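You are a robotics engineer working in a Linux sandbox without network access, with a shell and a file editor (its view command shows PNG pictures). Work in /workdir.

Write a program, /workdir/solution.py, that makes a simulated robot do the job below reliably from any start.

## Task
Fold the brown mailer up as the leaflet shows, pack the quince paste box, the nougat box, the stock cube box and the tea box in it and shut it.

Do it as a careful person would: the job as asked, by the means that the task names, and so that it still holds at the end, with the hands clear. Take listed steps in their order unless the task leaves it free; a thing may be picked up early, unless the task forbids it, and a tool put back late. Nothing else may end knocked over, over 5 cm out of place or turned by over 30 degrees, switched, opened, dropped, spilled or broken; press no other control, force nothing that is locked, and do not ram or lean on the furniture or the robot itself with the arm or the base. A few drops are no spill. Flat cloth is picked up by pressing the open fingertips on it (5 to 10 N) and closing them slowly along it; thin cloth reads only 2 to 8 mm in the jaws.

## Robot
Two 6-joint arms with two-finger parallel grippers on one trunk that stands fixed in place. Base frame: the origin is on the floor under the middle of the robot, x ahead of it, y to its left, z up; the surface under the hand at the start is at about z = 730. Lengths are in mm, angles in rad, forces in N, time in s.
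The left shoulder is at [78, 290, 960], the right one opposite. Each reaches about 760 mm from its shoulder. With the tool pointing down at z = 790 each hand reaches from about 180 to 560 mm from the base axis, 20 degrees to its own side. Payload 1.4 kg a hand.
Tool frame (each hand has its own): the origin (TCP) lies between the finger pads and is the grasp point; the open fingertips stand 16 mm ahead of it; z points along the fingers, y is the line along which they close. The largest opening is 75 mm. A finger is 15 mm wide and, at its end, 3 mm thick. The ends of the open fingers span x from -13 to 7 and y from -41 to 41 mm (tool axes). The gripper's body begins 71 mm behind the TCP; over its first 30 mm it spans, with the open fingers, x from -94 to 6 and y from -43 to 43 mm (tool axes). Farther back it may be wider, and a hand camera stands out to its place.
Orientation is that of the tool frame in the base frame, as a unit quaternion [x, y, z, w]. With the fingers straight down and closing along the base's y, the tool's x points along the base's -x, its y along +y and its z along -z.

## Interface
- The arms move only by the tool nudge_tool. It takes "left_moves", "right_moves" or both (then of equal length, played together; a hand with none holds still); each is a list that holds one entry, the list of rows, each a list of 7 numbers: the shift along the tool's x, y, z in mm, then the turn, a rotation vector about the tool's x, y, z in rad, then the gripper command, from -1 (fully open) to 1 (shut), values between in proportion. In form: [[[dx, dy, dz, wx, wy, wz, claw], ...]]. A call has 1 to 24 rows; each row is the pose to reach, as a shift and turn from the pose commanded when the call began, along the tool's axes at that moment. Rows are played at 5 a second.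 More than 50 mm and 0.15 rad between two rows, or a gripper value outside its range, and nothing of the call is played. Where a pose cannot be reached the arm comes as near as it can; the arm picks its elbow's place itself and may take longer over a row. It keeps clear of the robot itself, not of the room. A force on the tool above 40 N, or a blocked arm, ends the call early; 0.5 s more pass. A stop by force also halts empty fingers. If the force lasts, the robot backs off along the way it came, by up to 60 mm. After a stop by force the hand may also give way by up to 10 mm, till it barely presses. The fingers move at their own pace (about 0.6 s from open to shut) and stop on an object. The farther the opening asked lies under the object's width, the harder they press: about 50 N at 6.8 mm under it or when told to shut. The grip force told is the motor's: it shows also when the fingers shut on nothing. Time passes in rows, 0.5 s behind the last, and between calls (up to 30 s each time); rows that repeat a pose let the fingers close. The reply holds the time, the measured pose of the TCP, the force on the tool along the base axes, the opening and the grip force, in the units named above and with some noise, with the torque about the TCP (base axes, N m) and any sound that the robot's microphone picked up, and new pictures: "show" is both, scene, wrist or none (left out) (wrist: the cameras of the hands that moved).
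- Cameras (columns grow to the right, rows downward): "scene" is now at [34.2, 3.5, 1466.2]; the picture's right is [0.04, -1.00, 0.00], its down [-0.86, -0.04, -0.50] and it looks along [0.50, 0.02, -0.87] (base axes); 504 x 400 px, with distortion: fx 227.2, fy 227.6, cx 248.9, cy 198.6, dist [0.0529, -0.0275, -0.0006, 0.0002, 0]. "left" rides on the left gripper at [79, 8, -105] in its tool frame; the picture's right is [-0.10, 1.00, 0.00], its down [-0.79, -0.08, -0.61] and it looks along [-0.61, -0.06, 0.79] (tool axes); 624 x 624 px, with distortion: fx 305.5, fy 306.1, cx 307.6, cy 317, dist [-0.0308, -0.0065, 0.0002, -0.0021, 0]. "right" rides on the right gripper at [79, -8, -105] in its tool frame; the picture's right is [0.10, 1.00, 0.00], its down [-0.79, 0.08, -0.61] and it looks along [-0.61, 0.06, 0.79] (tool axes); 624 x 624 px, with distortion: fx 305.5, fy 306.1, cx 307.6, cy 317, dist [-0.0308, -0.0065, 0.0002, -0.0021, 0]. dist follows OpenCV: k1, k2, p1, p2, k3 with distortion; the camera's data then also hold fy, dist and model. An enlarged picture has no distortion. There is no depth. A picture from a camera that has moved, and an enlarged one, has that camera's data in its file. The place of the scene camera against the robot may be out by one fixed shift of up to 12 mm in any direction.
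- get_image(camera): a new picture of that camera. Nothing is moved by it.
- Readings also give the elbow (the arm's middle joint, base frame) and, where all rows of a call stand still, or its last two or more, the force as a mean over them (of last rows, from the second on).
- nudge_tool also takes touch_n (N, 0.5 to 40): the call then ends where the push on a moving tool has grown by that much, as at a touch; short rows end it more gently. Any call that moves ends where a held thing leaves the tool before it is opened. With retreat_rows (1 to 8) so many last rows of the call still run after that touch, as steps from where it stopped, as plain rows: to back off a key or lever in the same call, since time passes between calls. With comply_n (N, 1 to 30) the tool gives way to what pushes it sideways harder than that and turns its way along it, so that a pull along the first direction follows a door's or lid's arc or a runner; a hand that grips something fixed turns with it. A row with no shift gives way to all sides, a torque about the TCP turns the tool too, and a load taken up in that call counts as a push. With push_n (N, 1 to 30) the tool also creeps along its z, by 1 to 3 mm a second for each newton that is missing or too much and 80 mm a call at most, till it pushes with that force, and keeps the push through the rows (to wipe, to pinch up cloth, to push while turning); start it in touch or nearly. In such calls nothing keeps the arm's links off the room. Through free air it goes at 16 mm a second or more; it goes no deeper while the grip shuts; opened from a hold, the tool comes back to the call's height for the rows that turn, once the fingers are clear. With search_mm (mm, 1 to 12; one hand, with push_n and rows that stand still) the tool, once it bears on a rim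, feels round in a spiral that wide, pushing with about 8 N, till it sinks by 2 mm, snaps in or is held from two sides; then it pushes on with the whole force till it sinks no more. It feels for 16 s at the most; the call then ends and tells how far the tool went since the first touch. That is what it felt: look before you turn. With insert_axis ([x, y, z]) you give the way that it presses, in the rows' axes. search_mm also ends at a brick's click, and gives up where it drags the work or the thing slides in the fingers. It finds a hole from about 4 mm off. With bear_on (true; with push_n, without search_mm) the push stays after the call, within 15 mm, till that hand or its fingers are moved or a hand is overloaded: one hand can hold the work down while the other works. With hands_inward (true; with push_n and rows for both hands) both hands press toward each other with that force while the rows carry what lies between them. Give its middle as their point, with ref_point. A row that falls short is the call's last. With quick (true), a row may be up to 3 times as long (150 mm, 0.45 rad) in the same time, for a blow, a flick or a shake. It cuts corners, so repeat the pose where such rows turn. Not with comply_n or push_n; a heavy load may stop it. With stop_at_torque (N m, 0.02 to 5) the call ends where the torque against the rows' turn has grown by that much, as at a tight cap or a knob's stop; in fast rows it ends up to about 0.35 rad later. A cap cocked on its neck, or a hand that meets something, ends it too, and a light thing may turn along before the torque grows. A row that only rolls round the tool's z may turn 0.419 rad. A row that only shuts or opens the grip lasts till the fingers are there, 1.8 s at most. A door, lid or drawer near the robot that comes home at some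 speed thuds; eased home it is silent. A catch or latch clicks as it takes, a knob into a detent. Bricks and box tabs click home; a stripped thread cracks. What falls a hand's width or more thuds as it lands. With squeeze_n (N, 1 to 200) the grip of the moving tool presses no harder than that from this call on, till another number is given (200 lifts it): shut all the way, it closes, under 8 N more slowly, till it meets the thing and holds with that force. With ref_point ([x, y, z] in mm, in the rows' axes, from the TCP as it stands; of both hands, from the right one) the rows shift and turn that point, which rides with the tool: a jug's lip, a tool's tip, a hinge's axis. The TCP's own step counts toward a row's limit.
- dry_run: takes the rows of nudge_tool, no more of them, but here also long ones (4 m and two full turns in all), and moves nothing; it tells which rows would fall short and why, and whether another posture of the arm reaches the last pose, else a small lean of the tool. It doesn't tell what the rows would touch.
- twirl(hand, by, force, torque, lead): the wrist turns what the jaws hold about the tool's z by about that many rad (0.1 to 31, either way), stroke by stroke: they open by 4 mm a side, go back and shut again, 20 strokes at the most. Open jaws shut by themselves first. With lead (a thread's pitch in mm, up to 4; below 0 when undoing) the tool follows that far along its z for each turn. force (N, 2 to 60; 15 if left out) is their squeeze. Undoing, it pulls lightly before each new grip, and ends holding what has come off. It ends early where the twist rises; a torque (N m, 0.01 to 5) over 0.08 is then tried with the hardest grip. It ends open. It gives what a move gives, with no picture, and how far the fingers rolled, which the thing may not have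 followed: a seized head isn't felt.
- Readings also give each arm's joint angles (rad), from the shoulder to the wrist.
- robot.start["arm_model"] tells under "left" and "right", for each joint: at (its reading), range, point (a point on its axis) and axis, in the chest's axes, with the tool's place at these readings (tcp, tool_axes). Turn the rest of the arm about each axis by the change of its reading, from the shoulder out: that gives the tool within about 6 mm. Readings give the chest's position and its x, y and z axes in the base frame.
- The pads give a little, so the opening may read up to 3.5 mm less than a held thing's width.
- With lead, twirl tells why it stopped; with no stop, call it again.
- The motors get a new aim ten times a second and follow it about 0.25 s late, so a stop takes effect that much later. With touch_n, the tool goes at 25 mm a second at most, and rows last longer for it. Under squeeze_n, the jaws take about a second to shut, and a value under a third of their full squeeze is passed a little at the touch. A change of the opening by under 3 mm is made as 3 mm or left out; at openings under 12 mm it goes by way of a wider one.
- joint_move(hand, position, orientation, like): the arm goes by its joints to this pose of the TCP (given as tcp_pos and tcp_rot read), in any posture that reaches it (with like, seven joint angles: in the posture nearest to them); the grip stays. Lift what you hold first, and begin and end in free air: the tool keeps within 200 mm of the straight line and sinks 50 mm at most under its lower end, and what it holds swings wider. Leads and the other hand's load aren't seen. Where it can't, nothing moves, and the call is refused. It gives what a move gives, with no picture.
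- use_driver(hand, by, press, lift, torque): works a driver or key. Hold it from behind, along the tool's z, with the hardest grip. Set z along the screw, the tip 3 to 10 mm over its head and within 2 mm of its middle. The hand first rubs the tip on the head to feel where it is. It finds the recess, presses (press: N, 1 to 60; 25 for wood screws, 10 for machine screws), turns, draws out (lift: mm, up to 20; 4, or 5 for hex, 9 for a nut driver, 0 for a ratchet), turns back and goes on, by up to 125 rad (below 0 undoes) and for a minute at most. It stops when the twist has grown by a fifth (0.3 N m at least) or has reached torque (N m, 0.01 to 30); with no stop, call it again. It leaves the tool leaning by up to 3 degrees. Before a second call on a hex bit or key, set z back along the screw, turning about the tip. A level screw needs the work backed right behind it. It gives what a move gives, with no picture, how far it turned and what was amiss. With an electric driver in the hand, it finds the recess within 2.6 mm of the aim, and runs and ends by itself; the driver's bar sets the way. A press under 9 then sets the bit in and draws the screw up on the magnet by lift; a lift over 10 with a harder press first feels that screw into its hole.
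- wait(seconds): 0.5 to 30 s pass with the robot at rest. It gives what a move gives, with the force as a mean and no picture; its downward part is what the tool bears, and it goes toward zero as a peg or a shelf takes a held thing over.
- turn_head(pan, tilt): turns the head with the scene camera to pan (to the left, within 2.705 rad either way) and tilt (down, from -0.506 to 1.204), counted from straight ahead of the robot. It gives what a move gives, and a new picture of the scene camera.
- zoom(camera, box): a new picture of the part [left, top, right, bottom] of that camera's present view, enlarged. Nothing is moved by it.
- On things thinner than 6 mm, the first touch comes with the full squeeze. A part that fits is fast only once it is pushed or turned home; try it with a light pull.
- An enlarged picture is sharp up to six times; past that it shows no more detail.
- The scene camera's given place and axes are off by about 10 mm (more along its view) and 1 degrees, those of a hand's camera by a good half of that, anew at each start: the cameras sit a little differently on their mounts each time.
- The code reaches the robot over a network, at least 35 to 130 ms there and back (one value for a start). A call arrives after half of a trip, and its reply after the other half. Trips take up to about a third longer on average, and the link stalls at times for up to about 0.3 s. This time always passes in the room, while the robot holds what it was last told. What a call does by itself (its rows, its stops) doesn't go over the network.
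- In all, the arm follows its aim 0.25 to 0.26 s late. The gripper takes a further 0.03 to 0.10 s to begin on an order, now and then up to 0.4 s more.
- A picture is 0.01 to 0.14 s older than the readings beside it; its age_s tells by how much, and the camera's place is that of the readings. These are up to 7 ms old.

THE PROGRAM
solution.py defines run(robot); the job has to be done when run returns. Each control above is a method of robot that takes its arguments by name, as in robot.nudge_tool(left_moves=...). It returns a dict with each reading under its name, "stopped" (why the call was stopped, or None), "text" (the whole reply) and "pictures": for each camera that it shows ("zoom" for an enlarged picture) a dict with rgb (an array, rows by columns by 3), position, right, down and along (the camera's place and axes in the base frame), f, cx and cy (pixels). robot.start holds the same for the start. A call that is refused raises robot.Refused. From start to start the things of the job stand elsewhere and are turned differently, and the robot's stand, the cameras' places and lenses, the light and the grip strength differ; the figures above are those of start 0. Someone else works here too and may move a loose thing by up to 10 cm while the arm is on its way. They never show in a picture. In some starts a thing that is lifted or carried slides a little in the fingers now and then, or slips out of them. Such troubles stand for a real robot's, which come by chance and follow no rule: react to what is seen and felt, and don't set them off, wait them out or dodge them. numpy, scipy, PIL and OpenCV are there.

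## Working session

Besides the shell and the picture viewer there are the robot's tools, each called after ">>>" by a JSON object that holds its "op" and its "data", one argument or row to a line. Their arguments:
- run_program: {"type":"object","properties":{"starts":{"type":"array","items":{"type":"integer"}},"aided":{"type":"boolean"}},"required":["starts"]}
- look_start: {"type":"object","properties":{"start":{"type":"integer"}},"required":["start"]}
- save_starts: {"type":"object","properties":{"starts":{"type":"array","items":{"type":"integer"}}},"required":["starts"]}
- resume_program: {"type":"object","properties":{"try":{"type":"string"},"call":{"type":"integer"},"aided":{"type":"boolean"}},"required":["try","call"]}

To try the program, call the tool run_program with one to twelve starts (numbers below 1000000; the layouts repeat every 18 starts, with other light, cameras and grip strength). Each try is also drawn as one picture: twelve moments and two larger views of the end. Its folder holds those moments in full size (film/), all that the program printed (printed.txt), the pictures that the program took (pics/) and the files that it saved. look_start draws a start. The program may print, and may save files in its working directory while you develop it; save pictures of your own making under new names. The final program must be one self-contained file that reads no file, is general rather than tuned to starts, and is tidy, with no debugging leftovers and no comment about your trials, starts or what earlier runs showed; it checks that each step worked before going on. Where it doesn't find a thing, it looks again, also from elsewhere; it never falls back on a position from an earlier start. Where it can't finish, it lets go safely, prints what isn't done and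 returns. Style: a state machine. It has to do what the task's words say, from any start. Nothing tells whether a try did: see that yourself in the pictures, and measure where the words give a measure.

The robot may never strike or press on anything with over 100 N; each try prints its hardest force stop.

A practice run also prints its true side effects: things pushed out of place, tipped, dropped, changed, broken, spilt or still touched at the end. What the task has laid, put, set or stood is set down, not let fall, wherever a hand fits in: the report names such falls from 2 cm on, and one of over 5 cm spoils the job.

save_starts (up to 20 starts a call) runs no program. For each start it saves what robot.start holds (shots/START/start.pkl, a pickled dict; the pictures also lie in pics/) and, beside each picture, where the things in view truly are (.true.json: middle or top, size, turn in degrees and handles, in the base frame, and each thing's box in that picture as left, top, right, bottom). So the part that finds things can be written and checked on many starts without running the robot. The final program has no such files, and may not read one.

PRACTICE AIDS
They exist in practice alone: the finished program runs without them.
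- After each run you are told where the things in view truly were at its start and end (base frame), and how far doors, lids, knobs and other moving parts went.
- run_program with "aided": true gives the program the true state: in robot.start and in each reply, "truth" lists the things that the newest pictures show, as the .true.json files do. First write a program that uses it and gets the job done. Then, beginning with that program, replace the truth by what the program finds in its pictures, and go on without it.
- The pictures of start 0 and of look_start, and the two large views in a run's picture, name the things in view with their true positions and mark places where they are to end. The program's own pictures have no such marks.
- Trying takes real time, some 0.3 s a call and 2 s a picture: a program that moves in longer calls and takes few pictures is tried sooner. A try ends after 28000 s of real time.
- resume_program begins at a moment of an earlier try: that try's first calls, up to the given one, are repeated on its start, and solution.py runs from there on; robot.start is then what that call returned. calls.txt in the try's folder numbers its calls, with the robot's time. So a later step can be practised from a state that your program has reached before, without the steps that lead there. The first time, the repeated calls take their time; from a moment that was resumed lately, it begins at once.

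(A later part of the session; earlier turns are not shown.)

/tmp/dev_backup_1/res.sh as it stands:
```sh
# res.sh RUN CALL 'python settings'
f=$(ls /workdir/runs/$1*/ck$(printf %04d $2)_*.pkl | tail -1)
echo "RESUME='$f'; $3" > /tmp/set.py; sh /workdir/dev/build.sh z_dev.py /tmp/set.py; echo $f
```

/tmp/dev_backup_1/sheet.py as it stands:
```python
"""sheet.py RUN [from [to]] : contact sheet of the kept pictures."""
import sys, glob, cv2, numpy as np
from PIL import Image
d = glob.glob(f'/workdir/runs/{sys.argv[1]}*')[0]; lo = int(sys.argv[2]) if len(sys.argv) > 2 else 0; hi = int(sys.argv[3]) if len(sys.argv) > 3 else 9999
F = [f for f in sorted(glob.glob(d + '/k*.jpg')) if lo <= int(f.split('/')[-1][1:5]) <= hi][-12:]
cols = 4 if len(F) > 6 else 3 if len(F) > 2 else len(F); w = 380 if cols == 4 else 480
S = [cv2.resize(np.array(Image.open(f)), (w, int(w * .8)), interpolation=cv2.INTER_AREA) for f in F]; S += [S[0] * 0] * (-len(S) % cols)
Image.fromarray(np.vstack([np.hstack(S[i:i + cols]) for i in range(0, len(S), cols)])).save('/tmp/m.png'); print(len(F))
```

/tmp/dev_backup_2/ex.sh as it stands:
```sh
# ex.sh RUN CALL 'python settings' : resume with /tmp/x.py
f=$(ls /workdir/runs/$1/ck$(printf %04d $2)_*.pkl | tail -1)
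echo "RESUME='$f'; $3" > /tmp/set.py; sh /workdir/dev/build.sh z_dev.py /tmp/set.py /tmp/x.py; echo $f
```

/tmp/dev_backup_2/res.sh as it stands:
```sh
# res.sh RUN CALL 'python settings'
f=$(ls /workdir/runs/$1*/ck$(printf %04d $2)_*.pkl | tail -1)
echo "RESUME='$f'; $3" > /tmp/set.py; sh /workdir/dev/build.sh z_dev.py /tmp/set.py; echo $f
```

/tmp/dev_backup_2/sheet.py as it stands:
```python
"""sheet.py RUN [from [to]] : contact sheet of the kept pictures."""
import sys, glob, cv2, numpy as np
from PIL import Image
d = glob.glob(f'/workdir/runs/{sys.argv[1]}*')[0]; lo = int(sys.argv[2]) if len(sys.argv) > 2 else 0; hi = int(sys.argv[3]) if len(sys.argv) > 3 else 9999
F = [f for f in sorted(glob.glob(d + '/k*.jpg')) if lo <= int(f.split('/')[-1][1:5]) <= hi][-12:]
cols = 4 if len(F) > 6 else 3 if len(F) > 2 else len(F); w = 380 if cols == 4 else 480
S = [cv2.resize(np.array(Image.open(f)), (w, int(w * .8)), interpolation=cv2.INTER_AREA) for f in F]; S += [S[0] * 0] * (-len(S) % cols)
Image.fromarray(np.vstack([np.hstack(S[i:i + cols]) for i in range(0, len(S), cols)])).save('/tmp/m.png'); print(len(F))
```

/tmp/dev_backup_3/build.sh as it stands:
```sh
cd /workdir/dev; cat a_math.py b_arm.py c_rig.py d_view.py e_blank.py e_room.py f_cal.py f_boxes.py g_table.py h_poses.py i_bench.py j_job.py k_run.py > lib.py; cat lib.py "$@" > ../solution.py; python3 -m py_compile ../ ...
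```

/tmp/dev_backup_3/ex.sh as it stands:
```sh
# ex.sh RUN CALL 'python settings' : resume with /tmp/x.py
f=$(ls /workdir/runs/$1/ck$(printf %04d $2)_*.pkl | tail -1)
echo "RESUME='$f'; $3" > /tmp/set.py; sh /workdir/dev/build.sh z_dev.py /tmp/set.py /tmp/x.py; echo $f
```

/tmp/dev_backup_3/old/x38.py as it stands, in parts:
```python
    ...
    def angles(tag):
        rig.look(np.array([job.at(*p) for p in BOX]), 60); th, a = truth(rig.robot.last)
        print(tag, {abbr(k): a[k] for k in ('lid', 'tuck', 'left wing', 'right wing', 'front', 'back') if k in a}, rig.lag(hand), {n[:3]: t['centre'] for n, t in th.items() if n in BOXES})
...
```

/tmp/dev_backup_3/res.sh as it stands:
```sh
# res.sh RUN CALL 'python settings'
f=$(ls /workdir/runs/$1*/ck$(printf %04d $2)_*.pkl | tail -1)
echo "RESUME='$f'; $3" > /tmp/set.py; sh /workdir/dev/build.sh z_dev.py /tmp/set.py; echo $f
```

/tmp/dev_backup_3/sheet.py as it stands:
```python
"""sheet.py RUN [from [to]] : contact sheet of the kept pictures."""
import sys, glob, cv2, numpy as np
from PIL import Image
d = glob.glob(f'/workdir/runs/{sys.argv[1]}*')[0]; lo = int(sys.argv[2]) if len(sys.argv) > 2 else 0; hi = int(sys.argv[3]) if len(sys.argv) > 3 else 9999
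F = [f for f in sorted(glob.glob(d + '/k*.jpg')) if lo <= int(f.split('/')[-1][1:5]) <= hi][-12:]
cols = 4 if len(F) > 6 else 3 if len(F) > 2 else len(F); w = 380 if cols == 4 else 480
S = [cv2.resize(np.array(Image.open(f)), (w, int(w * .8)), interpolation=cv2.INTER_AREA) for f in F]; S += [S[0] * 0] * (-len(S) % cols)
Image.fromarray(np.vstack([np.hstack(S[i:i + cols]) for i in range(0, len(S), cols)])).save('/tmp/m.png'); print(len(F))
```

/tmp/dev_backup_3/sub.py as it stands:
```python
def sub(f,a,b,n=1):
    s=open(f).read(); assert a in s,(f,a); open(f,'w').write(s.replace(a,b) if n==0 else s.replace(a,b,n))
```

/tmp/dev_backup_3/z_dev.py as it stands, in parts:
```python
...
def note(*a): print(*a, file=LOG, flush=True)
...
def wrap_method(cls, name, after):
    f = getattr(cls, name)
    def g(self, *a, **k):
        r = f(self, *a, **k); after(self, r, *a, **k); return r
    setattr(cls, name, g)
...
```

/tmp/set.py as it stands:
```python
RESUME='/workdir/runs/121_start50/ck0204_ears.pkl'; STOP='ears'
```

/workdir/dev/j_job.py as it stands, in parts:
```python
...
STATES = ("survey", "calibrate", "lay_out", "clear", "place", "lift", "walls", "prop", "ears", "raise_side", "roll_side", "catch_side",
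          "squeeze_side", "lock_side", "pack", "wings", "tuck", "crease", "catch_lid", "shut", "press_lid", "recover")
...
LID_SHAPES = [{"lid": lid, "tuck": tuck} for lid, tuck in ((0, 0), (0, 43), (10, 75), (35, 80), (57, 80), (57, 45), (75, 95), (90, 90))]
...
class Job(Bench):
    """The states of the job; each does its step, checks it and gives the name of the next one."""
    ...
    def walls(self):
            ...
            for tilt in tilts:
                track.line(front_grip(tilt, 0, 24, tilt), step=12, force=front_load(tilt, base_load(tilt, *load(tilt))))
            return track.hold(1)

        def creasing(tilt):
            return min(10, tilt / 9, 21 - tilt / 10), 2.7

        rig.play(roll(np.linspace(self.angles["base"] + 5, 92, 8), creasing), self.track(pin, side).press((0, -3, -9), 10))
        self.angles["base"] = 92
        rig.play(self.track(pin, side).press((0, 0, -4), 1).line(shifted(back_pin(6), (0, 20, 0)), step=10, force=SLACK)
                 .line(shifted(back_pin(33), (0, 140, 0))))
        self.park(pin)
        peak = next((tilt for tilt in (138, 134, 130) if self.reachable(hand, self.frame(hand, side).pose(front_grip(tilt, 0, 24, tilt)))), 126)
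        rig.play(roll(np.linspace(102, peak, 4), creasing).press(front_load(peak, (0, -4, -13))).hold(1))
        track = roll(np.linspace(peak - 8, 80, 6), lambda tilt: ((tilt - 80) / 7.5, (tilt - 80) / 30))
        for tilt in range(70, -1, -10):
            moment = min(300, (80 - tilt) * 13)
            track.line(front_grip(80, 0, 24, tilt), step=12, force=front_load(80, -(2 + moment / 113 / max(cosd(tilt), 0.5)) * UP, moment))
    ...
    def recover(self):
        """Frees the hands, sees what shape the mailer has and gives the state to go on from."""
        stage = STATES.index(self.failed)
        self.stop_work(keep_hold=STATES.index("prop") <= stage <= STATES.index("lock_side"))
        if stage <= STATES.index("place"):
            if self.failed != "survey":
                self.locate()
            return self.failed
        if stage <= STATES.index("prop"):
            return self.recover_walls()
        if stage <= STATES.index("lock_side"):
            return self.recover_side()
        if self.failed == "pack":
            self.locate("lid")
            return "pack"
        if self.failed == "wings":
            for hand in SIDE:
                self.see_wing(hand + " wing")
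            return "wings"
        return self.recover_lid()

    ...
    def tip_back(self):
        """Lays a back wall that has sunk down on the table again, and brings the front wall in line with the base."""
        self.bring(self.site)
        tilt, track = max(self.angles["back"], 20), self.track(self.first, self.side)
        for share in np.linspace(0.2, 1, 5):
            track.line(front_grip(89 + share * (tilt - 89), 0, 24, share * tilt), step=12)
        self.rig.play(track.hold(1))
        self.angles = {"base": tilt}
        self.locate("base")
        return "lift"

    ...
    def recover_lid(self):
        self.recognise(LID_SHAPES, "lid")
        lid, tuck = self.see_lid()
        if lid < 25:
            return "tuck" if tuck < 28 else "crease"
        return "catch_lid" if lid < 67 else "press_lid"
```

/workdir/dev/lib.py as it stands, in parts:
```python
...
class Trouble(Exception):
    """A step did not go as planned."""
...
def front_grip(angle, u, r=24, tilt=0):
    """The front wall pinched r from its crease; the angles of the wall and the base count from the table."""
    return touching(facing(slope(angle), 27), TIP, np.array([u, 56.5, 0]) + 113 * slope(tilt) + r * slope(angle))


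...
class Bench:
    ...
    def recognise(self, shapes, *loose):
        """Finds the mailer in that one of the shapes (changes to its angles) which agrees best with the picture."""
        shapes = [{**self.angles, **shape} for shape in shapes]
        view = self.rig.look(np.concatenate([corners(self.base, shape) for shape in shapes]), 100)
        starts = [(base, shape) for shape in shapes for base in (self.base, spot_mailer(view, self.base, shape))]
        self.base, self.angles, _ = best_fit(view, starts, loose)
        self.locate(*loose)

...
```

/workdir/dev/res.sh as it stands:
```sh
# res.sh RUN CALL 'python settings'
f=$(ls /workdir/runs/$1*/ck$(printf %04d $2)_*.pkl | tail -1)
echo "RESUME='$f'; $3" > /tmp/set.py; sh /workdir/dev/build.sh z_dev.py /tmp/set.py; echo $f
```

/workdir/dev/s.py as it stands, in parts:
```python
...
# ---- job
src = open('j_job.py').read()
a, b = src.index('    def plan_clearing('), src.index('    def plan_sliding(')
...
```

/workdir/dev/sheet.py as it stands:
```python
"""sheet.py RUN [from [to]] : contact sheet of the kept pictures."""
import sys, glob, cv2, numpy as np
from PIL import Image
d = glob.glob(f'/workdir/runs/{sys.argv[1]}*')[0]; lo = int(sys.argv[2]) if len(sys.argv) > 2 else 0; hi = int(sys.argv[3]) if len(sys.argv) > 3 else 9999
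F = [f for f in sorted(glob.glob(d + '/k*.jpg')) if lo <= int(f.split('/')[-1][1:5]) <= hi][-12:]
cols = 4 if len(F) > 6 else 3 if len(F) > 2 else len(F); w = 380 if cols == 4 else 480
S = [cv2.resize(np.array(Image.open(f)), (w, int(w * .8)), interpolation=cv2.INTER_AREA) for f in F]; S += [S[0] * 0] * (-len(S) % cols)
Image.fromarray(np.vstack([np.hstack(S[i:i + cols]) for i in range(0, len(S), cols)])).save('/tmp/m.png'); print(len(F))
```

```bash
cd /workdir/dev; cut -c1-200 ../runs/124*/log.txt | grep -v agree; python3 sheet.py 124
```

```text
== recover call 204 t=0 cpu=1
[208]   park l:1 w=74.9/0 lag=[ 1  0 -1] F=[0 3 0]
[209]   park r:1 w=74.9/0 lag=[ 0  0 -1] F=[2 0 1]
[211]   locate [ 444.9 -114.3] turn 31.9 d=0.1 share=0.93 base=-0 back=31 | true [449.0, -116.0, 732.0] -59.0 0 front=61
[212]   approach r:15 w=39.6/0 lag=[-1 -1  0] F=[ 0  4 -1]
[213]   locate [ 444.9 -114.3] turn 31.9 d=0.1 share=0.93 base=-0 back=31 | true [449.0, -116.0, 732.0] -59.0 0 back=33 front=61 Lbe=-3
[214]   take_hold r:11 w=2.2/57 lag=[-1  0  0] F=[ 0 -2  1]
[215]   take_hold r:5 w=2.2/57 lag=[-1  0 -1] F=[ 1 -3  4]
[216]   locate [ 446.2 -113.8] turn 31.7 d=1.5 share=0.91 back=31 lid=3 | true [450.0, -116.0, 732.0] -59.0 0 back=33 front=89 Lbe=-4
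[217]   slide r:22 w=2.2/57 lag=[1 3 2] F=[ 1 -1  2]
[218]   tip_back r:11 w=2.2/57 lag=[ 0 -2 -3] F=[-2  2  0]
!! recover Trouble('the mailer is not seen as it should be') recover:2085,recover_walls:2110,tip_back:2130,locate:1209
[222] FAIL [411.0, -144.0, 788.0] 13.0 2 back=34 front=34 Lbe=-8
== recover call 222 t=353 cpu=3
[226]   park l:1 w=74.9/0 lag=[ 1  0 -1] F=[3 1 1]
[229]   locate [ 410.6 -157.5] turn 104.4 d=2.8 share=0.46 back=32 lid=-4 | true [412.0, -145.0, 786.0] 13.0 1 back=34 front=34 Lbe=-8
[230]   slide r:15 w=2.2/57 lag=[-2  2  1] F=[ 1 -1  1]
[231]   tip_back r:11 w=2.2/57 lag=[ 1 -1 -3] F=[-1  2  1]
!! recover Trouble('the mailer is not seen as it should be') recover:2085,recover_walls:2110,tip_back:2130,locate:1209
[235] FAIL [411.0, -142.0, 789.0] 13.0 0 back=35 front=34 Lbe=-8
== recover call 235 t=364 cpu=4
[239]   park l:1 w=74.9/0 lag=[-2  0  0] F=[-1 -1  0]
[242]   locate [ 410.9 -156.7] turn 104.1 d=3.1 share=0.40 back=29 lid=-4 | true [411.0, -143.0, 787.0] 13.0 0 back=35 front=34 Lbe=-8
[243]   slide r:14 w=2.2/57 lag=[-1  3  1] F=[1 0 2]
[244]   tip_back r:11 w=2.2/57 lag=[ 0 -1 -3] F=[-1  2  0]
!! recover Trouble('the mailer is not seen as it should be') recover:2085,recover_walls:2110,tip_back:2130,locate:1209
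[248] FAIL [409.0, -144.0, 787.0] 14.0 3 back=36 front=34 Lbe=-8
== recover call 248 t=375 cpu=5
[252]   park l:1 w=74.9/0 lag=[0 0 0] F=[-1 -1 -1]
!! recover Trouble('the mailer is not seen as it should be') recover:2085,recover_walls:2109,locate:1209
[256] FAIL [410.0, -145.0, 785.0] 14.0 3 back=36 front=34 Lbe=-8
== recover call 256 t=379 cpu=5
[260]   park l:1 w=74.9/0 lag=[1 1 0] F=[2 0 2]
!! recover Trouble('the mailer is not seen as it should be') recover:2085,recover_walls:2109,locate:1209
[264] FAIL [411.0, -146.0, 783.0] 14.0 2 back=36 front=34 Lbe=-8
[268]   park l:1 w=74.9/0 lag=[ 0 -1  0] F=[0 0 0]
[269]   free r:9 w=18.4/0 lag=[-1  1 -2] F=[ 1 -1 -2]
[270]   park r:10 w=74.9/0 lag=[-3  1 -2] F=[1 0 0]
[271] END [412.0, -156.0, 732.0] 14.0 0 front=48 Lbe=-6
time 392.1
11
```

```bash
cd /workdir/dev; cat > /tmp/e.py <<'E'
from sub import sub
sub('j_job.py', '''        """Lays a back wall that has sunk down on the table again, and brings the front wall in line with the base."""''',
'''        """Lays a back wall that has sunk down on the table again, to crease it anew."""''')
sub('j_job.py', "front_grip(89 + share * (tilt - 89), 0, 24, share * tilt)", "front_grip(89 + share * (tilt - 27), 0, 24, share * tilt)")
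sub('j_job.py', '''        self.angles = {"base": tilt}
''', '''        self.angles = {"base": tilt, "front": 62}
''')
sub('j_job.py', '''        self.angles["base"] = 92
''', '''        self.angles = {"base": 92}
''')
sub('j_job.py', '''keep_hold=STATES.index("prop") <= stage <= STATES.index("lock_side"))''', '''keep_hold=STATES.index("prop") <= stage <= STATES.index("lock_side") and not self.failures["recover"])''')
E
PYTHONPATH=. python3 /tmp/e.py; sh ex.sh 121_start50 204 "STOP='ears'"
```

```text
/workdir/runs/121_start50/ck0204_ears.pkl
```

>>> {"op": "resume_program", "data": {
  "try": "121_start50",
  "call": 204,
  "aided": true
}}

```text
start 50: the program ran to its end; ended at 418 s after 37 calls; force stops 0; side effects: none; picture: runs/125_start50/film.png
truly, at the start (base frame, mm): brown mailer middle [448.0, 68.0, 731.0], turned -90.0 degrees; quince paste box middle [609.0, 252.0, 739.0], turned -175.0 degrees; brown mailer inside top [452.0, 68.0, 733.0], turned -90.0 degrees; nougat box middle [464.0, -359.0, 739.0], turned -113.0 degrees; stock cube box middle [495.0, 337.0, 739.0], turned 114.0 degrees; tea box middle [554.0, -218.0, 739.0], turned 103.0 degrees; brown mailer right inner wall middle [448.0, -122.0, 731.0], turned to 0.0 degrees (shut 90.0, open 0.0); brown mailer right front ear middle [364.0, -52.0, 731.0], turned to -0.0 degrees (shut 90.0, open 0.0); brown mailer right wall top middle [448.0, -91.0, 731.0], turned to 0.0 degrees (shut 90.0, open 0.0); brown mailer right outer wall middle [448.0, -59.0, 731.0], turned to -0.0 degrees (shut 90.0, open 0.0); brown mailer right back ear middle [532.0, -52.0, 731.0], turned to 0.0 degrees (shut 90.0, open 0.0); brown mailer front wall middle [363.0, 68.0,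 731.0], turned to 0.0 degrees (shut 90.0, open 0.0); brown mailer back wall middle [533.0, 68.0, 731.0], turned to -0.0 degrees (shut 90.0, open 0.0); brown mailer right lid wing middle [617.0, -40.0, 731.0], turned to 0.0 degrees (shut 90.0, open 0.0); brown mailer left inner wall middle [449.0, 258.0, 731.0], turned to 0.0 degrees (shut 90.0, open 0.0); brown mailer left front ear middle [365.0, 188.0, 731.0], turned to -0.0 degrees (shut 90.0, open 0.0)
truly, at the end (base frame, mm): brown mailer middle [449.0, -112.0, 736.0], turned -58.0 degrees; quince paste box middle [359.0, 434.0, 739.0], turned 179.0 degrees; brown mailer inside top [453.0, -110.0, 738.0], turned -58.0 degrees; nougat box middle [486.0, -439.0, 739.0], turned 179.0 degrees; stock cube box middle [481.0, 432.0, 739.0], turned -1.0 degrees; tea box middle [348.0, -438.0, 739.0], turned -1.0 degrees; brown mailer right front ear middle [453.0, -252.0, 754.0], turned to -0.0 degrees (shut 90.0, open 0.0); brown mailer front wall middle [389.0, -151.0, 756.0], turned to 60.5 degrees (shut 90.0, open 0.0); brown mailer right inner wall middle [551.0, -273.0, 735.0], turned to -0.1 degrees (shut 90.0, open 0.0); brown mailer right wall top middle [534.0, -246.0, 735.0], turned to -0.0 degrees (shut 90.0, open 0.0); brown mailer right outer wall middle [517.0, -219.0, 735.0], turned to 0.6 degrees (shut 90.0, open 0.0); brown mailer right lid wing middle [585.0, -155.0, 846.0], turned to 0.5 degrees (shut 90.0, open 0.0); brown mailer right back ear middle [568.0, -179.0, 765.0], turned to 0.3 degrees (shut 90.0, open 0.0)
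truly, parts that move: brown mailer right inner wall turns from 90 (shut) to 0 (open) degrees: 0 at the start, -0.1 to 0 on the way, -0.1 at the end; brown mailer right front ear turns from 90 (shut) to 0 (open) degrees: -0 at the start, -0 to -0 on the way, -0 at the end; brown mailer right wall top turns from 90 (shut) to 0 (open) degrees: 0 at the start, -0.1 to 0 on the way, -0 at the end; brown mailer right outer wall turns from 90 (shut) to 0 (open) degrees: -0 at the start, -2.4 to 2.3 on the way, 0.6 at the end; brown mailer right back ear turns from 90 (shut) to 0 (open) degrees: 0 at the start, 0 to 0.4 on the way, 0.3 at the end; brown mailer front wall turns from 90 (shut) to 0 (open) degrees: 0 at the start, -5.3 to 120 on the way, 60.5 at the end; brown mailer back wall turns from 90 (shut) to 0 (open) degrees: -0 at the start, -0 to 138.9 on the way, 68.4 at the end; brown mailer right lid wing turns from 90 (shut) to 0 (open) degrees: 0 at the start, 0 to 0.6 on the way, 0.5 at the end
```

```bash
cd /workdir/dev; cut -c1-200 ../runs/125*/log.txt | grep -v agree | sed -n 9,60p; python3 sheet.py 125
```

```text
[216]   locate [ 446.9 -113.1] turn 31.6 d=2.4 share=0.91 back=31 lid=3 | true [451.0, -115.0, 732.0] -59.0 0 back=33 front=89 Lbe=-5
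[217]   slide r:23 w=2.2/57 lag=[1 2 2] F=[1 1 3]
[218]   tip_back r:11 w=2.2/57 lag=[-1  0 -1] F=[ 0  0 -2]
[219]   locate [ 410.2 -155.8] turn 104.6 d=1.4 share=0.74 base=31 | true [411.0, -150.0, 761.0] 14.0 30 back=34 front=63 Lbe=-5
== lift call 219 t=353 cpu=3
[220]   approach l:19 w=0.0/40 lag=[-1 -1 -1] F=[ 1 -1  0]
[221]   lift l:12 w=0.0/40 lag=[-7  1 -8] F=[ 1  0 14]
== walls call 221 t=361 cpu=3
[223]   walls l:10 w=0.0/40 lag=[-2  2 -4] F=[0 1 6] r:25 w=2.2/57 lag=[-3 10 -2] F=[-3 -2  9]
[224]   walls l:9 w=0.0/40 lag=[0 1 0] F=[ 0 -2 -3] r:0 w=2.2/57 lag=[-3 10 -2] F=[-2 -1  9]
[225]   park l:16 w=74.2/0 lag=[-2  2  1] F=[-2  0 -2] r:0 w=2.2/57 lag=[-3 10 -2] F=[-2 -2  9]
[226]   walls r:17 w=2.2/57 lag=[-2 -7 -7] F=[ 2  4 12]
[229]   walls r:56 w=2.2/57 lag=[-3  2 -1] F=[2 0 5]
[230]   locate [ 407.8 -155. ] turn 104.9 d=2.8 share=0.90 back=62 lid=0 | true [411.0, -157.0, 731.0] 14.0 0 back=62 front=90 Lbe=-6
== prop call 230 t=390 cpu=3
[231]   slide r:23 w=2.2/57 lag=[-1  1  2] F=[1 1 2]
[232]   prop r:6 w=2.2/57 lag=[-2 -3 -2] F=[0 2 7]
[233]   locate [ 440.1 -108.6] turn 34.7 d=1.4 share=0.88 back=62 lid=1 | true [444.0, -111.0, 732.0] -56.0 0 back=62 front=60 Lbe=-6
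[234]   approach l:16 w=0.0/44 lag=[3 1 1] F=[-1  0  2] r:0 w=2.2/58 lag=[-2 -3 -2] F=[-3  0  9]
[236]   prop l:24 w=0.0/44 lag=[-1  0 -1] F=[ 1  1 -2] r:0 w=2.2/57 lag=[-1 -3 -2] F=[-1 -1  9]
[237]   park l:16 w=74.9/0 lag=[-1  2 -1] F=[ 0  3 -1] r:0 w=2.2/57 lag=[-1 -3 -2] F=[ 0 -1 10]
[238]   let_go r:7 w=30.2/0 lag=[2 1 1] F=[ 0  3 -1]
[239]   park r:15 w=74.9/0 lag=[ 1  1 -3] F=[-3  0 -2]
[240]   locate [ 445.9 -110.3] turn 32.9 d=7.7 share=0.84 base=-5 back=72 lid=1 | true [449.0, -112.0, 736.0] -58.0 4 front=60
== ears call 240 t=418 cpu=4
[241] END [449.0, -112.0, 736.0] -58.0 4 front=60
time 418.1
8
```

```bash
cd /workdir/dev; sh res.sh 108_start39 347 "WATCH=()"
```

```text
/workdir/runs/108_start39/ck0347_recover.pkl
```

>>> {"op": "resume_program", "data": {
  "try": "108_start39",
  "call": 347,
  "aided": true
}}

```text
start 39: the program ran to its end; ended at 1011 s after 112 calls; force stops 0; side effects: none; picture: runs/126_start39/film.png
truly, at the start (base frame, mm): brown mailer middle [303.0, 139.0, 731.0], turned -120.0 degrees; quince paste box middle [483.0, 420.0, 739.0], turned 169.0 degrees; brown mailer inside top [307.0, 137.0, 733.0], turned -120.0 degrees; nougat box middle [272.0, -265.0, 739.0], turned -69.0 degrees; stock cube box middle [306.0, 436.0, 739.0], turned -131.0 degrees; tea box middle [496.0, -188.0, 739.0], turned 177.0 degrees; brown mailer right back ear middle [317.0, -7.0, 731.0], turned to 0.0 degrees (shut 90.0, open 0.0); brown mailer right wall top middle [225.0, 1.0, 731.0], turned to 0.0 degrees (shut 90.0, open 0.0); brown mailer right outer wall middle [240.0, 28.0, 731.0], turned to -0.0 degrees (shut 90.0, open 0.0); brown mailer right inner wall middle [209.0, -27.0, 731.0], turned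 to 0.0 degrees (shut 90.0, open 0.0); brown mailer right lid wing middle [397.0, -39.0, 731.0], turned to 0.0 degrees (shut 90.0, open 0.0); brown mailer right front ear middle [171.0, 76.0, 731.0], turned to -0.0 degrees (shut 90.0, open 0.0); brown mailer back wall middle [377.0, 97.0, 731.0], turned to -0.0 degrees (shut 90.0, open 0.0); brown mailer lid middle [450.0, 56.0, 731.0], turned to -0.0 degrees (shut 90.0, open 0.0); brown mailer front wall middle [229.0, 181.0, 731.0], turned to 0.0 degrees (shut 90.0, open 0.0); brown mailer left front ear middle [289.0, 284.0, 731.0], turned to -0.0 degrees (shut 90.0, open 0.0)
truly, at the end (base frame, mm): brown mailer middle [505.0, 14.0, 731.0], turned -72.0 degrees; quince paste box middle [493.0, 49.0, 742.0], turned -161.0 degrees; brown mailer inside top [509.0, 16.0, 733.0], turned -72.0 degrees; nougat box middle [487.0, 9.0, 761.0], turned -67.0 degrees; stock cube box middle [530.0, 23.0, 761.0], turned 110.0 degrees; tea box middle [521.0, -13.0, 742.0], turned -162.0 degrees; brown mailer left wall top middle [475.0, 105.0, 788.0], turned to 90.6 degrees (shut 90.0, open 0.0); brown mailer left lid wing middle [474.0, 96.0, 790.0], turned to 88.3 degrees (shut 90.0, open 0.0)
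truly, parts that move: brown mailer right back ear turns from 90 (shut) to 0 (open) degrees: 0 at the start, -95.7 to 163.2 on the way, 89.5 at the end; brown mailer right wall top turns from 90 (shut) to 0 (open) degrees: 0 at the start, 0 to 98.4 on the way, 91.7 at the end; brown mailer right outer wall turns from 90 (shut) to 0 (open) degrees: -0 at the start, -8.6 to 90.4 on the way, 89.5 at the end; brown mailer right inner wall turns from 90 (shut) to 0 (open) degrees: 0 at the start, -0.1 to 108.2 on the way, 87.6 at the end; brown mailer right lid wing turns from 90 (shut) to 0 (open) degrees: 0 at the start, -3 to 161.1 on the way, 88.7 at the end; brown mailer right front ear turns from 90 (shut) to 0 (open) degrees: -0 at the start, -0 to 90.3 on the way, 89.5 at the end; brown mailer back wall turns from 90 (shut) to 0 (open) degrees: -0 at the start, -0.1 to 138.1 on the way, 90.7 at the end; brown mailer lid turns from 90 (shut) to 0 (open) degrees: -0 at the start, -3.4 to 91.5 on the way, 67.7 at the end
!! 360 shut the lid has slipped from the fingers shut:2039
shut: the lid has slipped from the fingers
!! 377 press_lid the lid does not stay shut press_lid:2052,press_down:2060
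press_lid: the lid does not stay shut
!! 391 shut the lid has slipped from the fingers shut:2039
shut: the lid has slipped from the fingers
!! 408 press_lid the lid does not stay shut press_lid:2052,press_down:2060
press_lid: the lid does not stay shut
!! 422 shut the lid has slipped from the fingers shut:2039
shut: the lid has slipped from the fingers
!! 436 press_lid the right hand cannot reach [444.  -5. 920.] press_lid:2052,press_down:2057,line:333
press_lid: the right hand cannot reach [444.  -5. 920.]
!! 451 shut the lid has slipped from the fingers shut:2039
shut: the lid has slipped from the fingers
Not done: the step 'shut' and those after it.
```

```bash
cd /workdir/dev; cut -c1-220 ../runs/126*/log.txt | grep -v agree | sed -n 1,60p; python3 sheet.py 126
```

```text
== recover call 347 t=0 cpu=1
[351]   park r:1 w=74.9/0 lag=[ 0  1 -1] F=[0 2 1]
[352]   park l:1 w=74.9/0 lag=[0 0 0] F=[0 0 2]
[354]   locate [408.5   0.9] turn -1.5 d=0.2 share=0.73 lid=69 | true [411.0, -1.0, 731.0] -91.0 0 Lfe=90 Linner=88 Louter=90 Ltop=91 Lwing=88 Rfe=90 Rinner=87 Router=90 Rtop=92 Rwing=89
[355]   see_lid r:17 w=74.9/0 lag=[ 0  1 -1] F=[ 0 -1  0]
[356]   park r:15 w=74.9/0 lag=[-1 -1  0] F=[-1  0 -1]
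== catch_lid call 356 t=781 cpu=5
[357]   approach r:16 w=58.9/0 lag=[ 0 -1  1] F=[1 0 2]
[358]   locate [411.3   0.8] turn -1.5 d=2.9 share=0.89 lid=169 | true [411.0, -1.0, 731.0] -91.0 0 back=91 front=89 Ltop=91 Lwing=88 lid=57 Rfe=90 Rinner=87 Rtop=92 Rwing=89 tuck=102
[360]   catch_lid r:24 w=33.3/0 lag=[ 12   1 -12] F=[ 1 -2  0]
== shut call 360 t=793 cpu=6
!! shut Trouble('the lid has slipped from the fingers') shut:2039
[361] FAIL [430.0, 1.0, 731.0] -88.0 0 back=90 front=90 Lwing=88 lid=71 Rfe=90 Rinner=87 Router=90 Rtop=92 Rwing=89 tuck=104
== recover call 361 t=793 cpu=6
[365]   free r:10 w=49.3/0 lag=[ 1 -3 -3] F=[-2  1 -1]
[366]   park r:23 w=74.9/0 lag=[ 0 -1  0] F=[-3 -2 -2]
[367]   park l:1 w=74.9/0 lag=[ 0 -1  0] F=[ 0 -1  0]
[369]   locate [430.1   2.3] turn 2.0 d=0.2 share=0.75 lid=149 | true [430.0, 1.0, 731.0] -88.0 0 Lfe=90 Linner=88 Louter=90 Ltop=91 Lwing=88 Rfe=90 Router=90 Rtop=92 Rwing=89
[370]   see_lid r:18 w=74.9/0 lag=[ 0 -2 -3] F=[ 1 -1  0]
[371]   park r:16 w=74.9/0 lag=[ 0 -1  0] F=[-1 -1 -1]
== press_lid call 371 t=816 cpu=10
[372]   approach r:16 w=55.0/0 lag=[ 0 -1  0] F=[ 2 -6  1]
[373]   locate [430.2   2.3] turn 2.0 d=0.1 share=0.90 lid=99 | true [430.0, 1.0, 731.0] -88.0 0 back=91 front=90 Ltop=91 Lwing=88 lid=67 Rfe=90 Rinner=87 Rtop=92 Rwing=89 tuck=103
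[374]   press_down r:20 w=54.7/0 lag=[ 2  0 -3] F=[ 0  0 12]
[375]   press_down r:11 w=55.0/0 lag=[ 1 -1 -2] F=[ 1 -2 -2]
[376]   see_lid r:7 w=74.9/0 lag=[ 1  1 -1] F=[-1  2  1]
[377]   park r:16 w=74.9/0 lag=[0 0 1] F=[0 3 0]
!! press_lid Trouble('the lid does not stay shut') press_lid:2052,press_down:2060
[378] FAIL [430.0, 1.0, 731.0] -88.0 0 Lfe=90 Linner=88 Louter=90 Ltop=91 Lwing=88 Rfe=90 Router=90 Rtop=92 Rwing=89
== recover call 378 t=834 cpu=12
[382]   park r:1 w=74.9/0 lag=[0 0 0] F=[0 0 1]
[383]   park l:1 w=74.9/0 lag=[0 0 0] F=[0 0 0]
[385]   locate [430.2   2.3] turn 2.1 d=0.1 share=0.76 lid=175 | true [430.0, 1.0, 731.0] -88.0 0 Lfe=90 Linner=88 Louter=90 Ltop=91 Lwing=88 Rfe=90 Router=90 Rtop=92 Rwing=89
[386]   see_lid r:18 w=74.9/0 lag=[-1  0 -1] F=[0 1 0]
[387]   park r:16 w=74.9/0 lag=[ 0 -1  0] F=[0 2 0]
== catch_lid call 387 t=851 cpu=16
[388]   approach r:16 w=58.9/0 lag=[-2  1  0] F=[ 2 -5 -1]
[389]   locate [430.2   2.3] turn 2.1 d=0.0 share=0.86 lid=59 | true [430.0, 1.0, 731.0] -88.0 0 back=91 front=89 Ltop=91 Lwing=88 lid=57 Rfe=90 Rinner=87 Rtop=92 Rwing=89 tuck=102
[391]   catch_lid r:24 w=31.7/1 lag=[ 12   1 -12] F=[ 2 -2  0]
== shut call 391 t=863 cpu=17
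!! shut Trouble('the lid has slipped from the fingers') shut:2039
[392] FAIL [453.0, 3.0, 731.0] -82.0 0 back=91 front=89 Lwing=88 lid=71 Rfe=90 Rinner=87 Router=90 Rtop=92 Rwing=89 tuck=102
== recover call 392 t=863 cpu=17
[396]   free r:10 w=47.7/0 lag=[ 0  0 -1] F=[-1 -1  0]
[397]   park r:20 w=74.9/0 lag=[ 0 -1 -1] F=[-2 -3 -1]
[398]   park l:1 w=74.9/0 lag=[0 0 0] F=[0 0 0]
[400]   locate [453.4   4.6] turn 8.1 d=0.5 share=0.74 lid=105 | true [453.0, 3.0, 731.0] -82.0 0 Lfe=90 Louter=90 Ltop=91 Lwing=88 Rfe=90
[401]   see_lid r:19 w=74.9/0 lag=[0 1 1] F=[ 0 -1  0]
[402]   park r:17 w=74.9/0 lag=[-1 -1 -2] F=[1 3 1]
== press_lid call 402 t=886 cpu=21
[403]   approach r:16 w=54.7/0 lag=[-1  1  1] F=[ 3 -7 -1]
[404]   locate [453.3   4.6] turn 8.0 d=0.2 share=0.89 lid=70 | true [453.0, 3.0, 731.0] -82.0 0 back=91 front=89 Ltop=91 Lwing=88 lid=67 Rfe=90 Rinner=87 Rtop=92 Rwing=89 tuck=103
[405]   press_down r:20 w=54.4/0 lag=[ 1  1 -3] F=[ 0  2 12]
[406]   press_down r:11 w=54.7/0 lag=[ 1 -1 -3] F=[-1  2  0]
[407]   see_lid r:7 w=74.9/0 lag=[ 2  0 -3] F=[0 3 1]
[408]   park r:17 w=74.9/0 lag=[ 0 -1  0] F=[0 1 0]
!! press_lid Trouble('the lid does not stay shut') press_lid:2052,press_down:2060
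[409] FAIL [453.0, 3.0, 731.0] -82.0 0 Lfe=90 Louter=90 Ltop=91 Lwing=88
== recover call 409 t=905 cpu=23
[413]   park r:1 w=74.9/0 lag=[0 1 0] F=[1 0 0]
12
```

```bash
cd /workdir/dev; python3 sheet.py 126 347 392; ls ../runs | tail -4
```

```text
9
123_start50
124_start50
125_start50
126_start39
```

View /tmp/m.png

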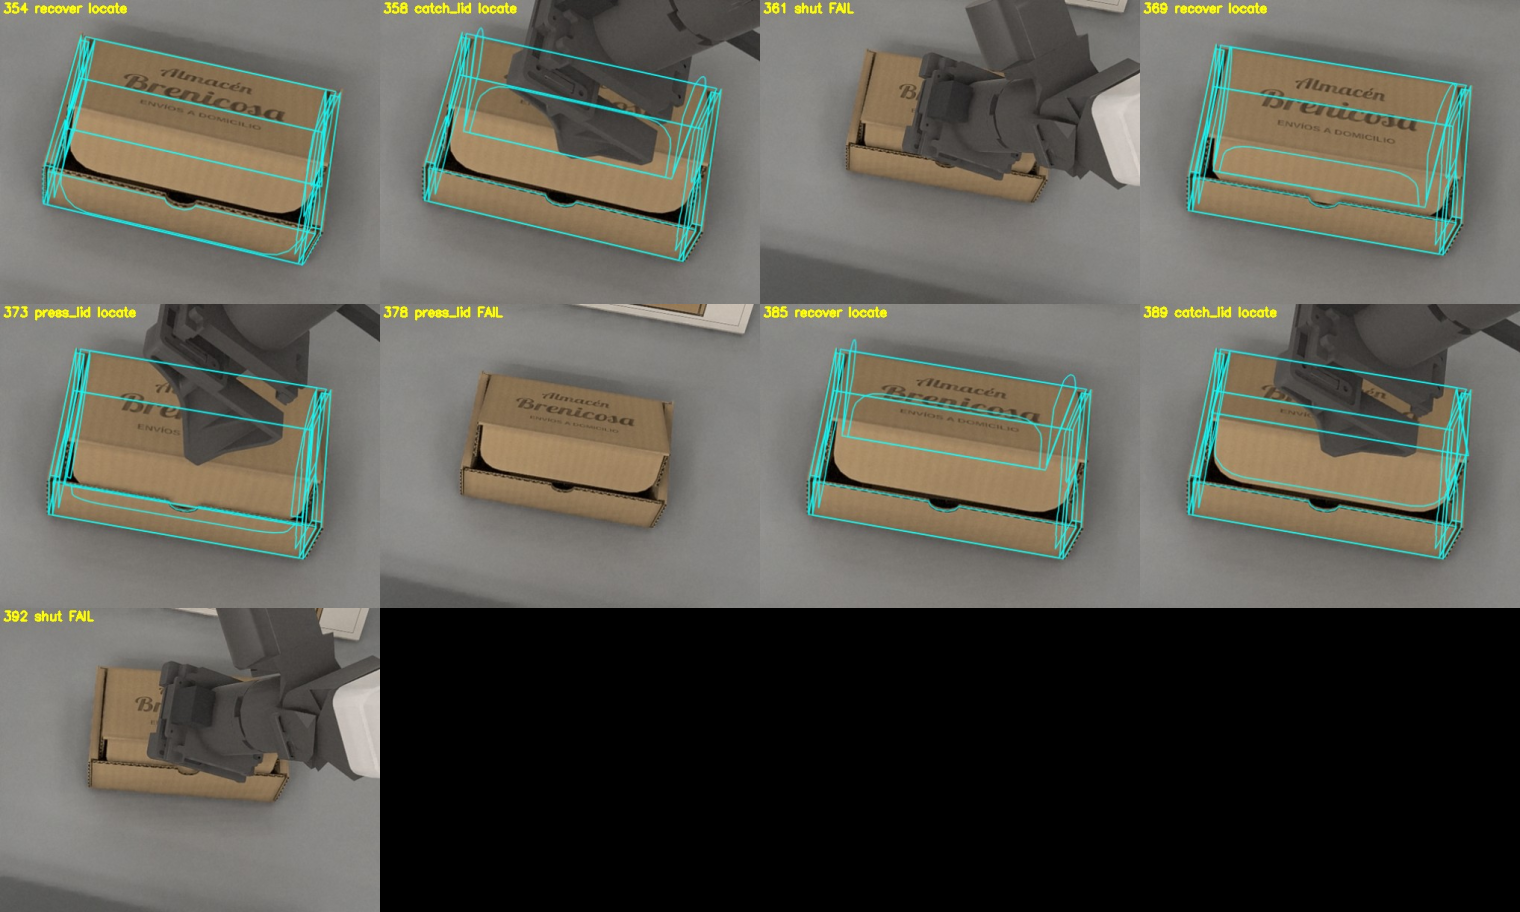

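```bash
cd /workdir/dev; cat > /tmp/e.py <<'E'
from sub import sub
sub('j_job.py', '''self.recognise(LID_SHAPES, "lid")''', '''self.recognise(LID_SHAPES)''')
E
PYTHONPATH=. python3 /tmp/e.py; cat > /tmp/x.py <<'E'
_shut = Job.shut
def shut(self):
    if not self.failures['shut']:
        self.angles.update(lid=55, tuck=85); raise Trouble('forced')
    return _shut(self)
Job.shut = shut
def after_see(job, r): 
    note('   see_lid', r)
wrap_method(Job, 'see_lid', after_see)
E
sh ex.sh 108_start39 335 "WATCH=('catch_lid',); FINE={'catch_lid':6}"
```

```text
/workdir/runs/108_start39/ck0335_crease.pkl
```

>>> {"op": "resume_program", "data": {
  "try": "108_start39",
  "call": 335,
  "aided": true
}}

```text
start 39: the program ran to its end; ended at 877 s after 84 calls; force stops 0; side effects: none; picture: runs/127_start39/film.png
truly, at the start (base frame, mm): brown mailer middle [303.0, 139.0, 731.0], turned -120.0 degrees; quince paste box middle [483.0, 420.0, 739.0], turned 169.0 degrees; brown mailer inside top [307.0, 137.0, 733.0], turned -120.0 degrees; nougat box middle [272.0, -265.0, 739.0], turned -69.0 degrees; stock cube box middle [306.0, 436.0, 739.0], turned -131.0 degrees; tea box middle [496.0, -188.0, 739.0], turned 177.0 degrees; brown mailer right back ear middle [317.0, -7.0, 731.0], turned to 0.0 degrees (shut 90.0, open 0.0); brown mailer right wall top middle [225.0, 1.0, 731.0], turned to 0.0 degrees (shut 90.0, open 0.0); brown mailer right outer wall middle [240.0, 28.0, 731.0], turned to -0.0 degrees (shut 90.0, open 0.0); brown mailer right inner wall middle [209.0, -27.0, 731.0], turned to 0.0 degrees (shut 90.0, open 0.0); brown mailer right lid wing middle [397.0, -39.0, 731.0], turned to 0.0 degrees (shut 90.0, open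 0.0); brown mailer right front ear middle [171.0, 76.0, 731.0], turned to -0.0 degrees (shut 90.0, open 0.0); brown mailer back wall middle [377.0, 97.0, 731.0], turned to -0.0 degrees (shut 90.0, open 0.0); brown mailer lid middle [450.0, 56.0, 731.0], turned to -0.0 degrees (shut 90.0, open 0.0); brown mailer front wall middle [229.0, 181.0, 731.0], turned to 0.0 degrees (shut 90.0, open 0.0); brown mailer left front ear middle [289.0, 284.0, 731.0], turned to -0.0 degrees (shut 90.0, open 0.0)
truly, at the end (base frame, mm): brown mailer middle [413.0, -48.0, 731.0], turned -77.0 degrees; quince paste box middle [409.0, -14.0, 742.0], turned -167.0 degrees; brown mailer inside top [417.0, -47.0, 733.0], turned -77.0 degrees; nougat box middle [400.0, -51.0, 761.0], turned -76.0 degrees; stock cube box middle [442.0, -43.0, 761.0], turned 104.0 degrees; tea box middle [428.0, -77.0, 742.0], turned -167.0 degrees; brown mailer right front ear middle [404.0, -148.0, 759.0], turned to 89.5 degrees (shut 90.0, open 0.0); brown mailer right wall top middle [435.0, -141.0, 788.0], turned to 91.8 degrees (shut 90.0, open 0.0); brown mailer right lid wing middle [462.0, -127.0, 841.0], turned to 88.4 degrees (shut 90.0, open 0.0); brown mailer right outer wall middle [436.0, -144.0, 760.0], turned to 89.5 degrees (shut 90.0, open 0.0); brown mailer right inner wall middle [434.0, -137.0, 760.0], turned to 87.5 degrees (shut 90.0, open 0.0); brown mailer right back ear middle [466.0, -133.0, 759.0], turned to 89.5 degrees (shut 90.0, open 0.0)
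truly, parts that move: brown mailer right back ear turns from 90 (shut) to 0 (open) degrees: 0 at the start, -95.7 to 163.2 on the way, 89.5 at the end; brown mailer right wall top turns from 90 (shut) to 0 (open) degrees: 0 at the start, 0 to 98.4 on the way, 91.8 at the end; brown mailer right outer wall turns from 90 (shut) to 0 (open) degrees: -0 at the start, -8.6 to 90.4 on the way, 89.5 at the end; brown mailer right inner wall turns from 90 (shut) to 0 (open) degrees: 0 at the start, -0.1 to 108.2 on the way, 87.5 at the end; brown mailer right lid wing turns from 90 (shut) to 0 (open) degrees: 0 at the start, -3 to 161.1 on the way, 88.4 at the end; brown mailer right front ear turns from 90 (shut) to 0 (open) degrees: -0 at the start, -0 to 90.3 on the way, 89.5 at the end; brown mailer back wall turns from 90 (shut) to 0 (open) degrees: -0 at the start, -0.1 to 138.1 on the way, 88.8 at the end; brown mailer lid turns from 90 (shut) to 0 (open) degrees: -0 at the start, -3.4 to 27.1 on the way, 8.3 at the end
shut: forced
!! 357 shut the lid has slipped from the fingers shut:2039
shut: the lid has slipped from the fingers
!! 375 shut the lid has slipped from the fingers shut:2039
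shut: the lid has slipped from the fingers
!! 393 shut the lid has slipped from the fingers shut:2039
shut: the lid has slipped from the fingers
!! 411 shut the lid has slipped from the fingers shut:2039
shut: the lid has slipped from the fingers
Not done: the step 'shut' and those after it.
```

```bash
cd /workdir/dev; cut -c1-220 ../runs/127*/log.txt | grep -v agree | sed -E 's/ (back|front|Ltop|Rtop|Lfe|Rfe|Linner|Rinner|Louter|Router|Lbe|Rbe)=[0-9]+//g' | sed -n 1,70p; python3 sheet.py 127
```

```text
== crease call 335 t=0 cpu=1
[336]   approach r:10 w=46.1/0 lag=[ 1 -2  0] F=[ 3 -5 -3]
[337]   locate [408.8  -0.4] turn -1.8 d=1.9 share=0.92 lid=1 | true [408.0, -2.0, 731.0] -91.0 0 Lwing=87 Rwing=89 tuck=43
[340]   crease r:53 w=31.4/3 lag=[ 0 20 12] F=[0 3 4]
== recover call 340 t=712 cpu=1
[344]   free r:9 w=48.0/4 lag=[  8 -11 -17] F=[-2  2 -5]
[345]   park r:16 w=74.9/0 lag=[ 0 -1 -1] F=[-3 -3 -2]
[346]   park l:1 w=74.9/0 lag=[0 1 0] F=[-1  0  1]
[350]   locate [389.1 -45.4] turn 0.7 d=1.5 share=0.66  | true [387.0, -47.0, 731.0] -89.0 0 Rwing=89 tuck=80
[351]   see_lid r:18 w=74.9/0 lag=[0 1 0] F=[1 0 1]
[352]   park r:16 w=74.9/0 lag=[-1 -1  0] F=[-1  2  0]
   see_lid (np.float64(9.619008578607907), np.float64(84.49718244877623))
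== crease call 352 t=732 cpu=4
[353]   approach r:15 w=46.1/0 lag=[-1  0  0] F=[ 2 -5 -2]
[354]   locate [388.1 -45.5] turn 0.7 d=1.0 share=0.77  | true [387.0, -47.0, 731.0] -89.0 0 Lwing=87 lid=9 Rwing=89 tuck=80
[357]   crease r:53 w=34.2/0 lag=[ 14  -5 -14] F=[0 2 0]
== shut call 357 t=750 cpu=4
!! shut Trouble('the lid has slipped from the fingers') shut:2039
[358] FAIL [388.0, -47.0, 731.0] -89.0 0 lid=9 Rwing=88 tuck=117
== recover call 358 t=750 cpu=4
[362]   free r:10 w=50.2/0 lag=[ 0  0 -1] F=[-1  0 -2]
[363]   park r:20 w=74.9/0 lag=[ 0 -1 -1] F=[-2 -3 -2]
[364]   park l:1 w=74.9/0 lag=[ 1 -1  0] F=[-1  0  0]
[368]   locate [396.6 -45.1] turn 4.0 d=2.0 share=0.71  | true [394.0, -47.0, 731.0] -86.0 0 Rwing=88 tuck=86
[369]   see_lid r:18 w=74.9/0 lag=[ 1  0 -1] F=[1 0 1]
[370]   park r:16 w=74.9/0 lag=[ 0 -1  1] F=[-2 -1 -2]
   see_lid (np.float64(9.46482143065731), np.float64(89.43296823124396))
== crease call 370 t=771 cpu=8
[371]   approach r:16 w=46.1/0 lag=[-2  1  2] F=[0 2 1]
[372]   locate [394.5 -45.3] turn 4.0 d=2.1 share=0.73  | true [394.0, -47.0, 731.0] -86.0 0 Lwing=87 lid=8 Rwing=88 tuck=86
[375]   crease r:53 w=34.2/0 lag=[ 13  -6 -13] F=[-2  2  0]
== shut call 375 t=789 cpu=8
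!! shut Trouble('the lid has slipped from the fingers') shut:2039
[376] FAIL [395.0, -47.0, 731.0] -86.0 0 lid=9 Rwing=88 tuck=119
== recover call 376 t=789 cpu=8
[380]   free r:10 w=50.2/0 lag=[0 0 0] F=[-2  2 -1]
[381]   park r:17 w=74.9/0 lag=[-1 -2  0] F=[-2 -3 -1]
[382]   park l:1 w=74.9/0 lag=[1 0 0] F=[ 0 -1  0]
[386]   locate [402.4 -46.4] turn 6.8 d=1.5 share=0.67  | true [400.0, -48.0, 731.0] -83.0 0 Rwing=88 tuck=86
[387]   see_lid r:19 w=74.9/0 lag=[ 1  0 -1] F=[1 0 1]
[388]   park r:17 w=74.9/0 lag=[1 0 0] F=[-1  0  0]
   see_lid (np.float64(9.320740529179433), np.float64(88.66600604951634))
== crease call 388 t=810 cpu=11
[389]   approach r:16 w=46.1/0 lag=[ 1 -2  0] F=[ 1 -4 -2]
[390]   locate [400.8 -46.7] turn 6.8 d=1.6 share=0.87  | true [400.0, -48.0, 731.0] -83.0 0 Lwing=87 lid=9 Rwing=88 tuck=86
[393]   crease r:53 w=34.2/0 lag=[ 13  -7 -14] F=[-1  1  0]
== shut call 393 t=828 cpu=11
!! shut Trouble('the lid has slipped from the fingers') shut:2039
[394] FAIL [401.0, -48.0, 731.0] -83.0 0 lid=9 Rwing=88 tuck=117
== recover call 394 t=828 cpu=11
[398]   free r:10 w=50.2/0 lag=[ 0 -2 -1] F=[ 0 -1 -3]
[399]   park r:17 w=74.9/0 lag=[ 1 -1  0] F=[-2  1  0]
[400]   park l:1 w=74.9/0 lag=[0 0 0] F=[0 1 1]
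[404]   locate [409.  -46.5] turn 10.0 d=1.5 share=0.68  | true [407.0, -48.0, 731.0] -80.0 0 Rwing=88
[405]   see_lid r:19 w=74.9/0 lag=[0 1 0] F=[ 0 -3 -1]
[406]   park r:17 w=74.9/0 lag=[ 0 -2  0] F=[0 2 1]
   see_lid (np.float64(9.111368550778817), np.float64(89.18673105283355))
== crease call 406 t=849 cpu=15
[407]   approach r:16 w=46.1/0 lag=[-1 -1  0] F=[ 1 -2  0]
[408]   locate [406.9 -47. ] turn 10.0 d=2.1 share=0.94  | true [407.0, -48.0, 731.0] -80.0 0 Lwing=87 lid=8 Rwing=88 tuck=86
[411]   crease r:53 w=34.2/0 lag=[ 12  -7 -14] F=[ 0  2 -1]
== shut call 411 t=867 cpu=15
!! shut Trouble('the lid has slipped from the fingers') shut:2039
[412] FAIL [409.0, -48.0, 731.0] -79.0 0 lid=8 Rwing=88 tuck=109
[416]   free r:10 w=50.2/0 lag=[ 0 -1 -1] F=[-1  0 -2]
[417]   park r:17 w=74.9/0 lag=[-1 -2 -1] F=[-2 -2 -2]
[418]   park l:1 w=74.9/0 lag=[0 0 0] F=[ 1  0 -1]
[419] END [413.0, -48.0, 731.0] -77.0 0 Rwing=88
time 877.3
12
```

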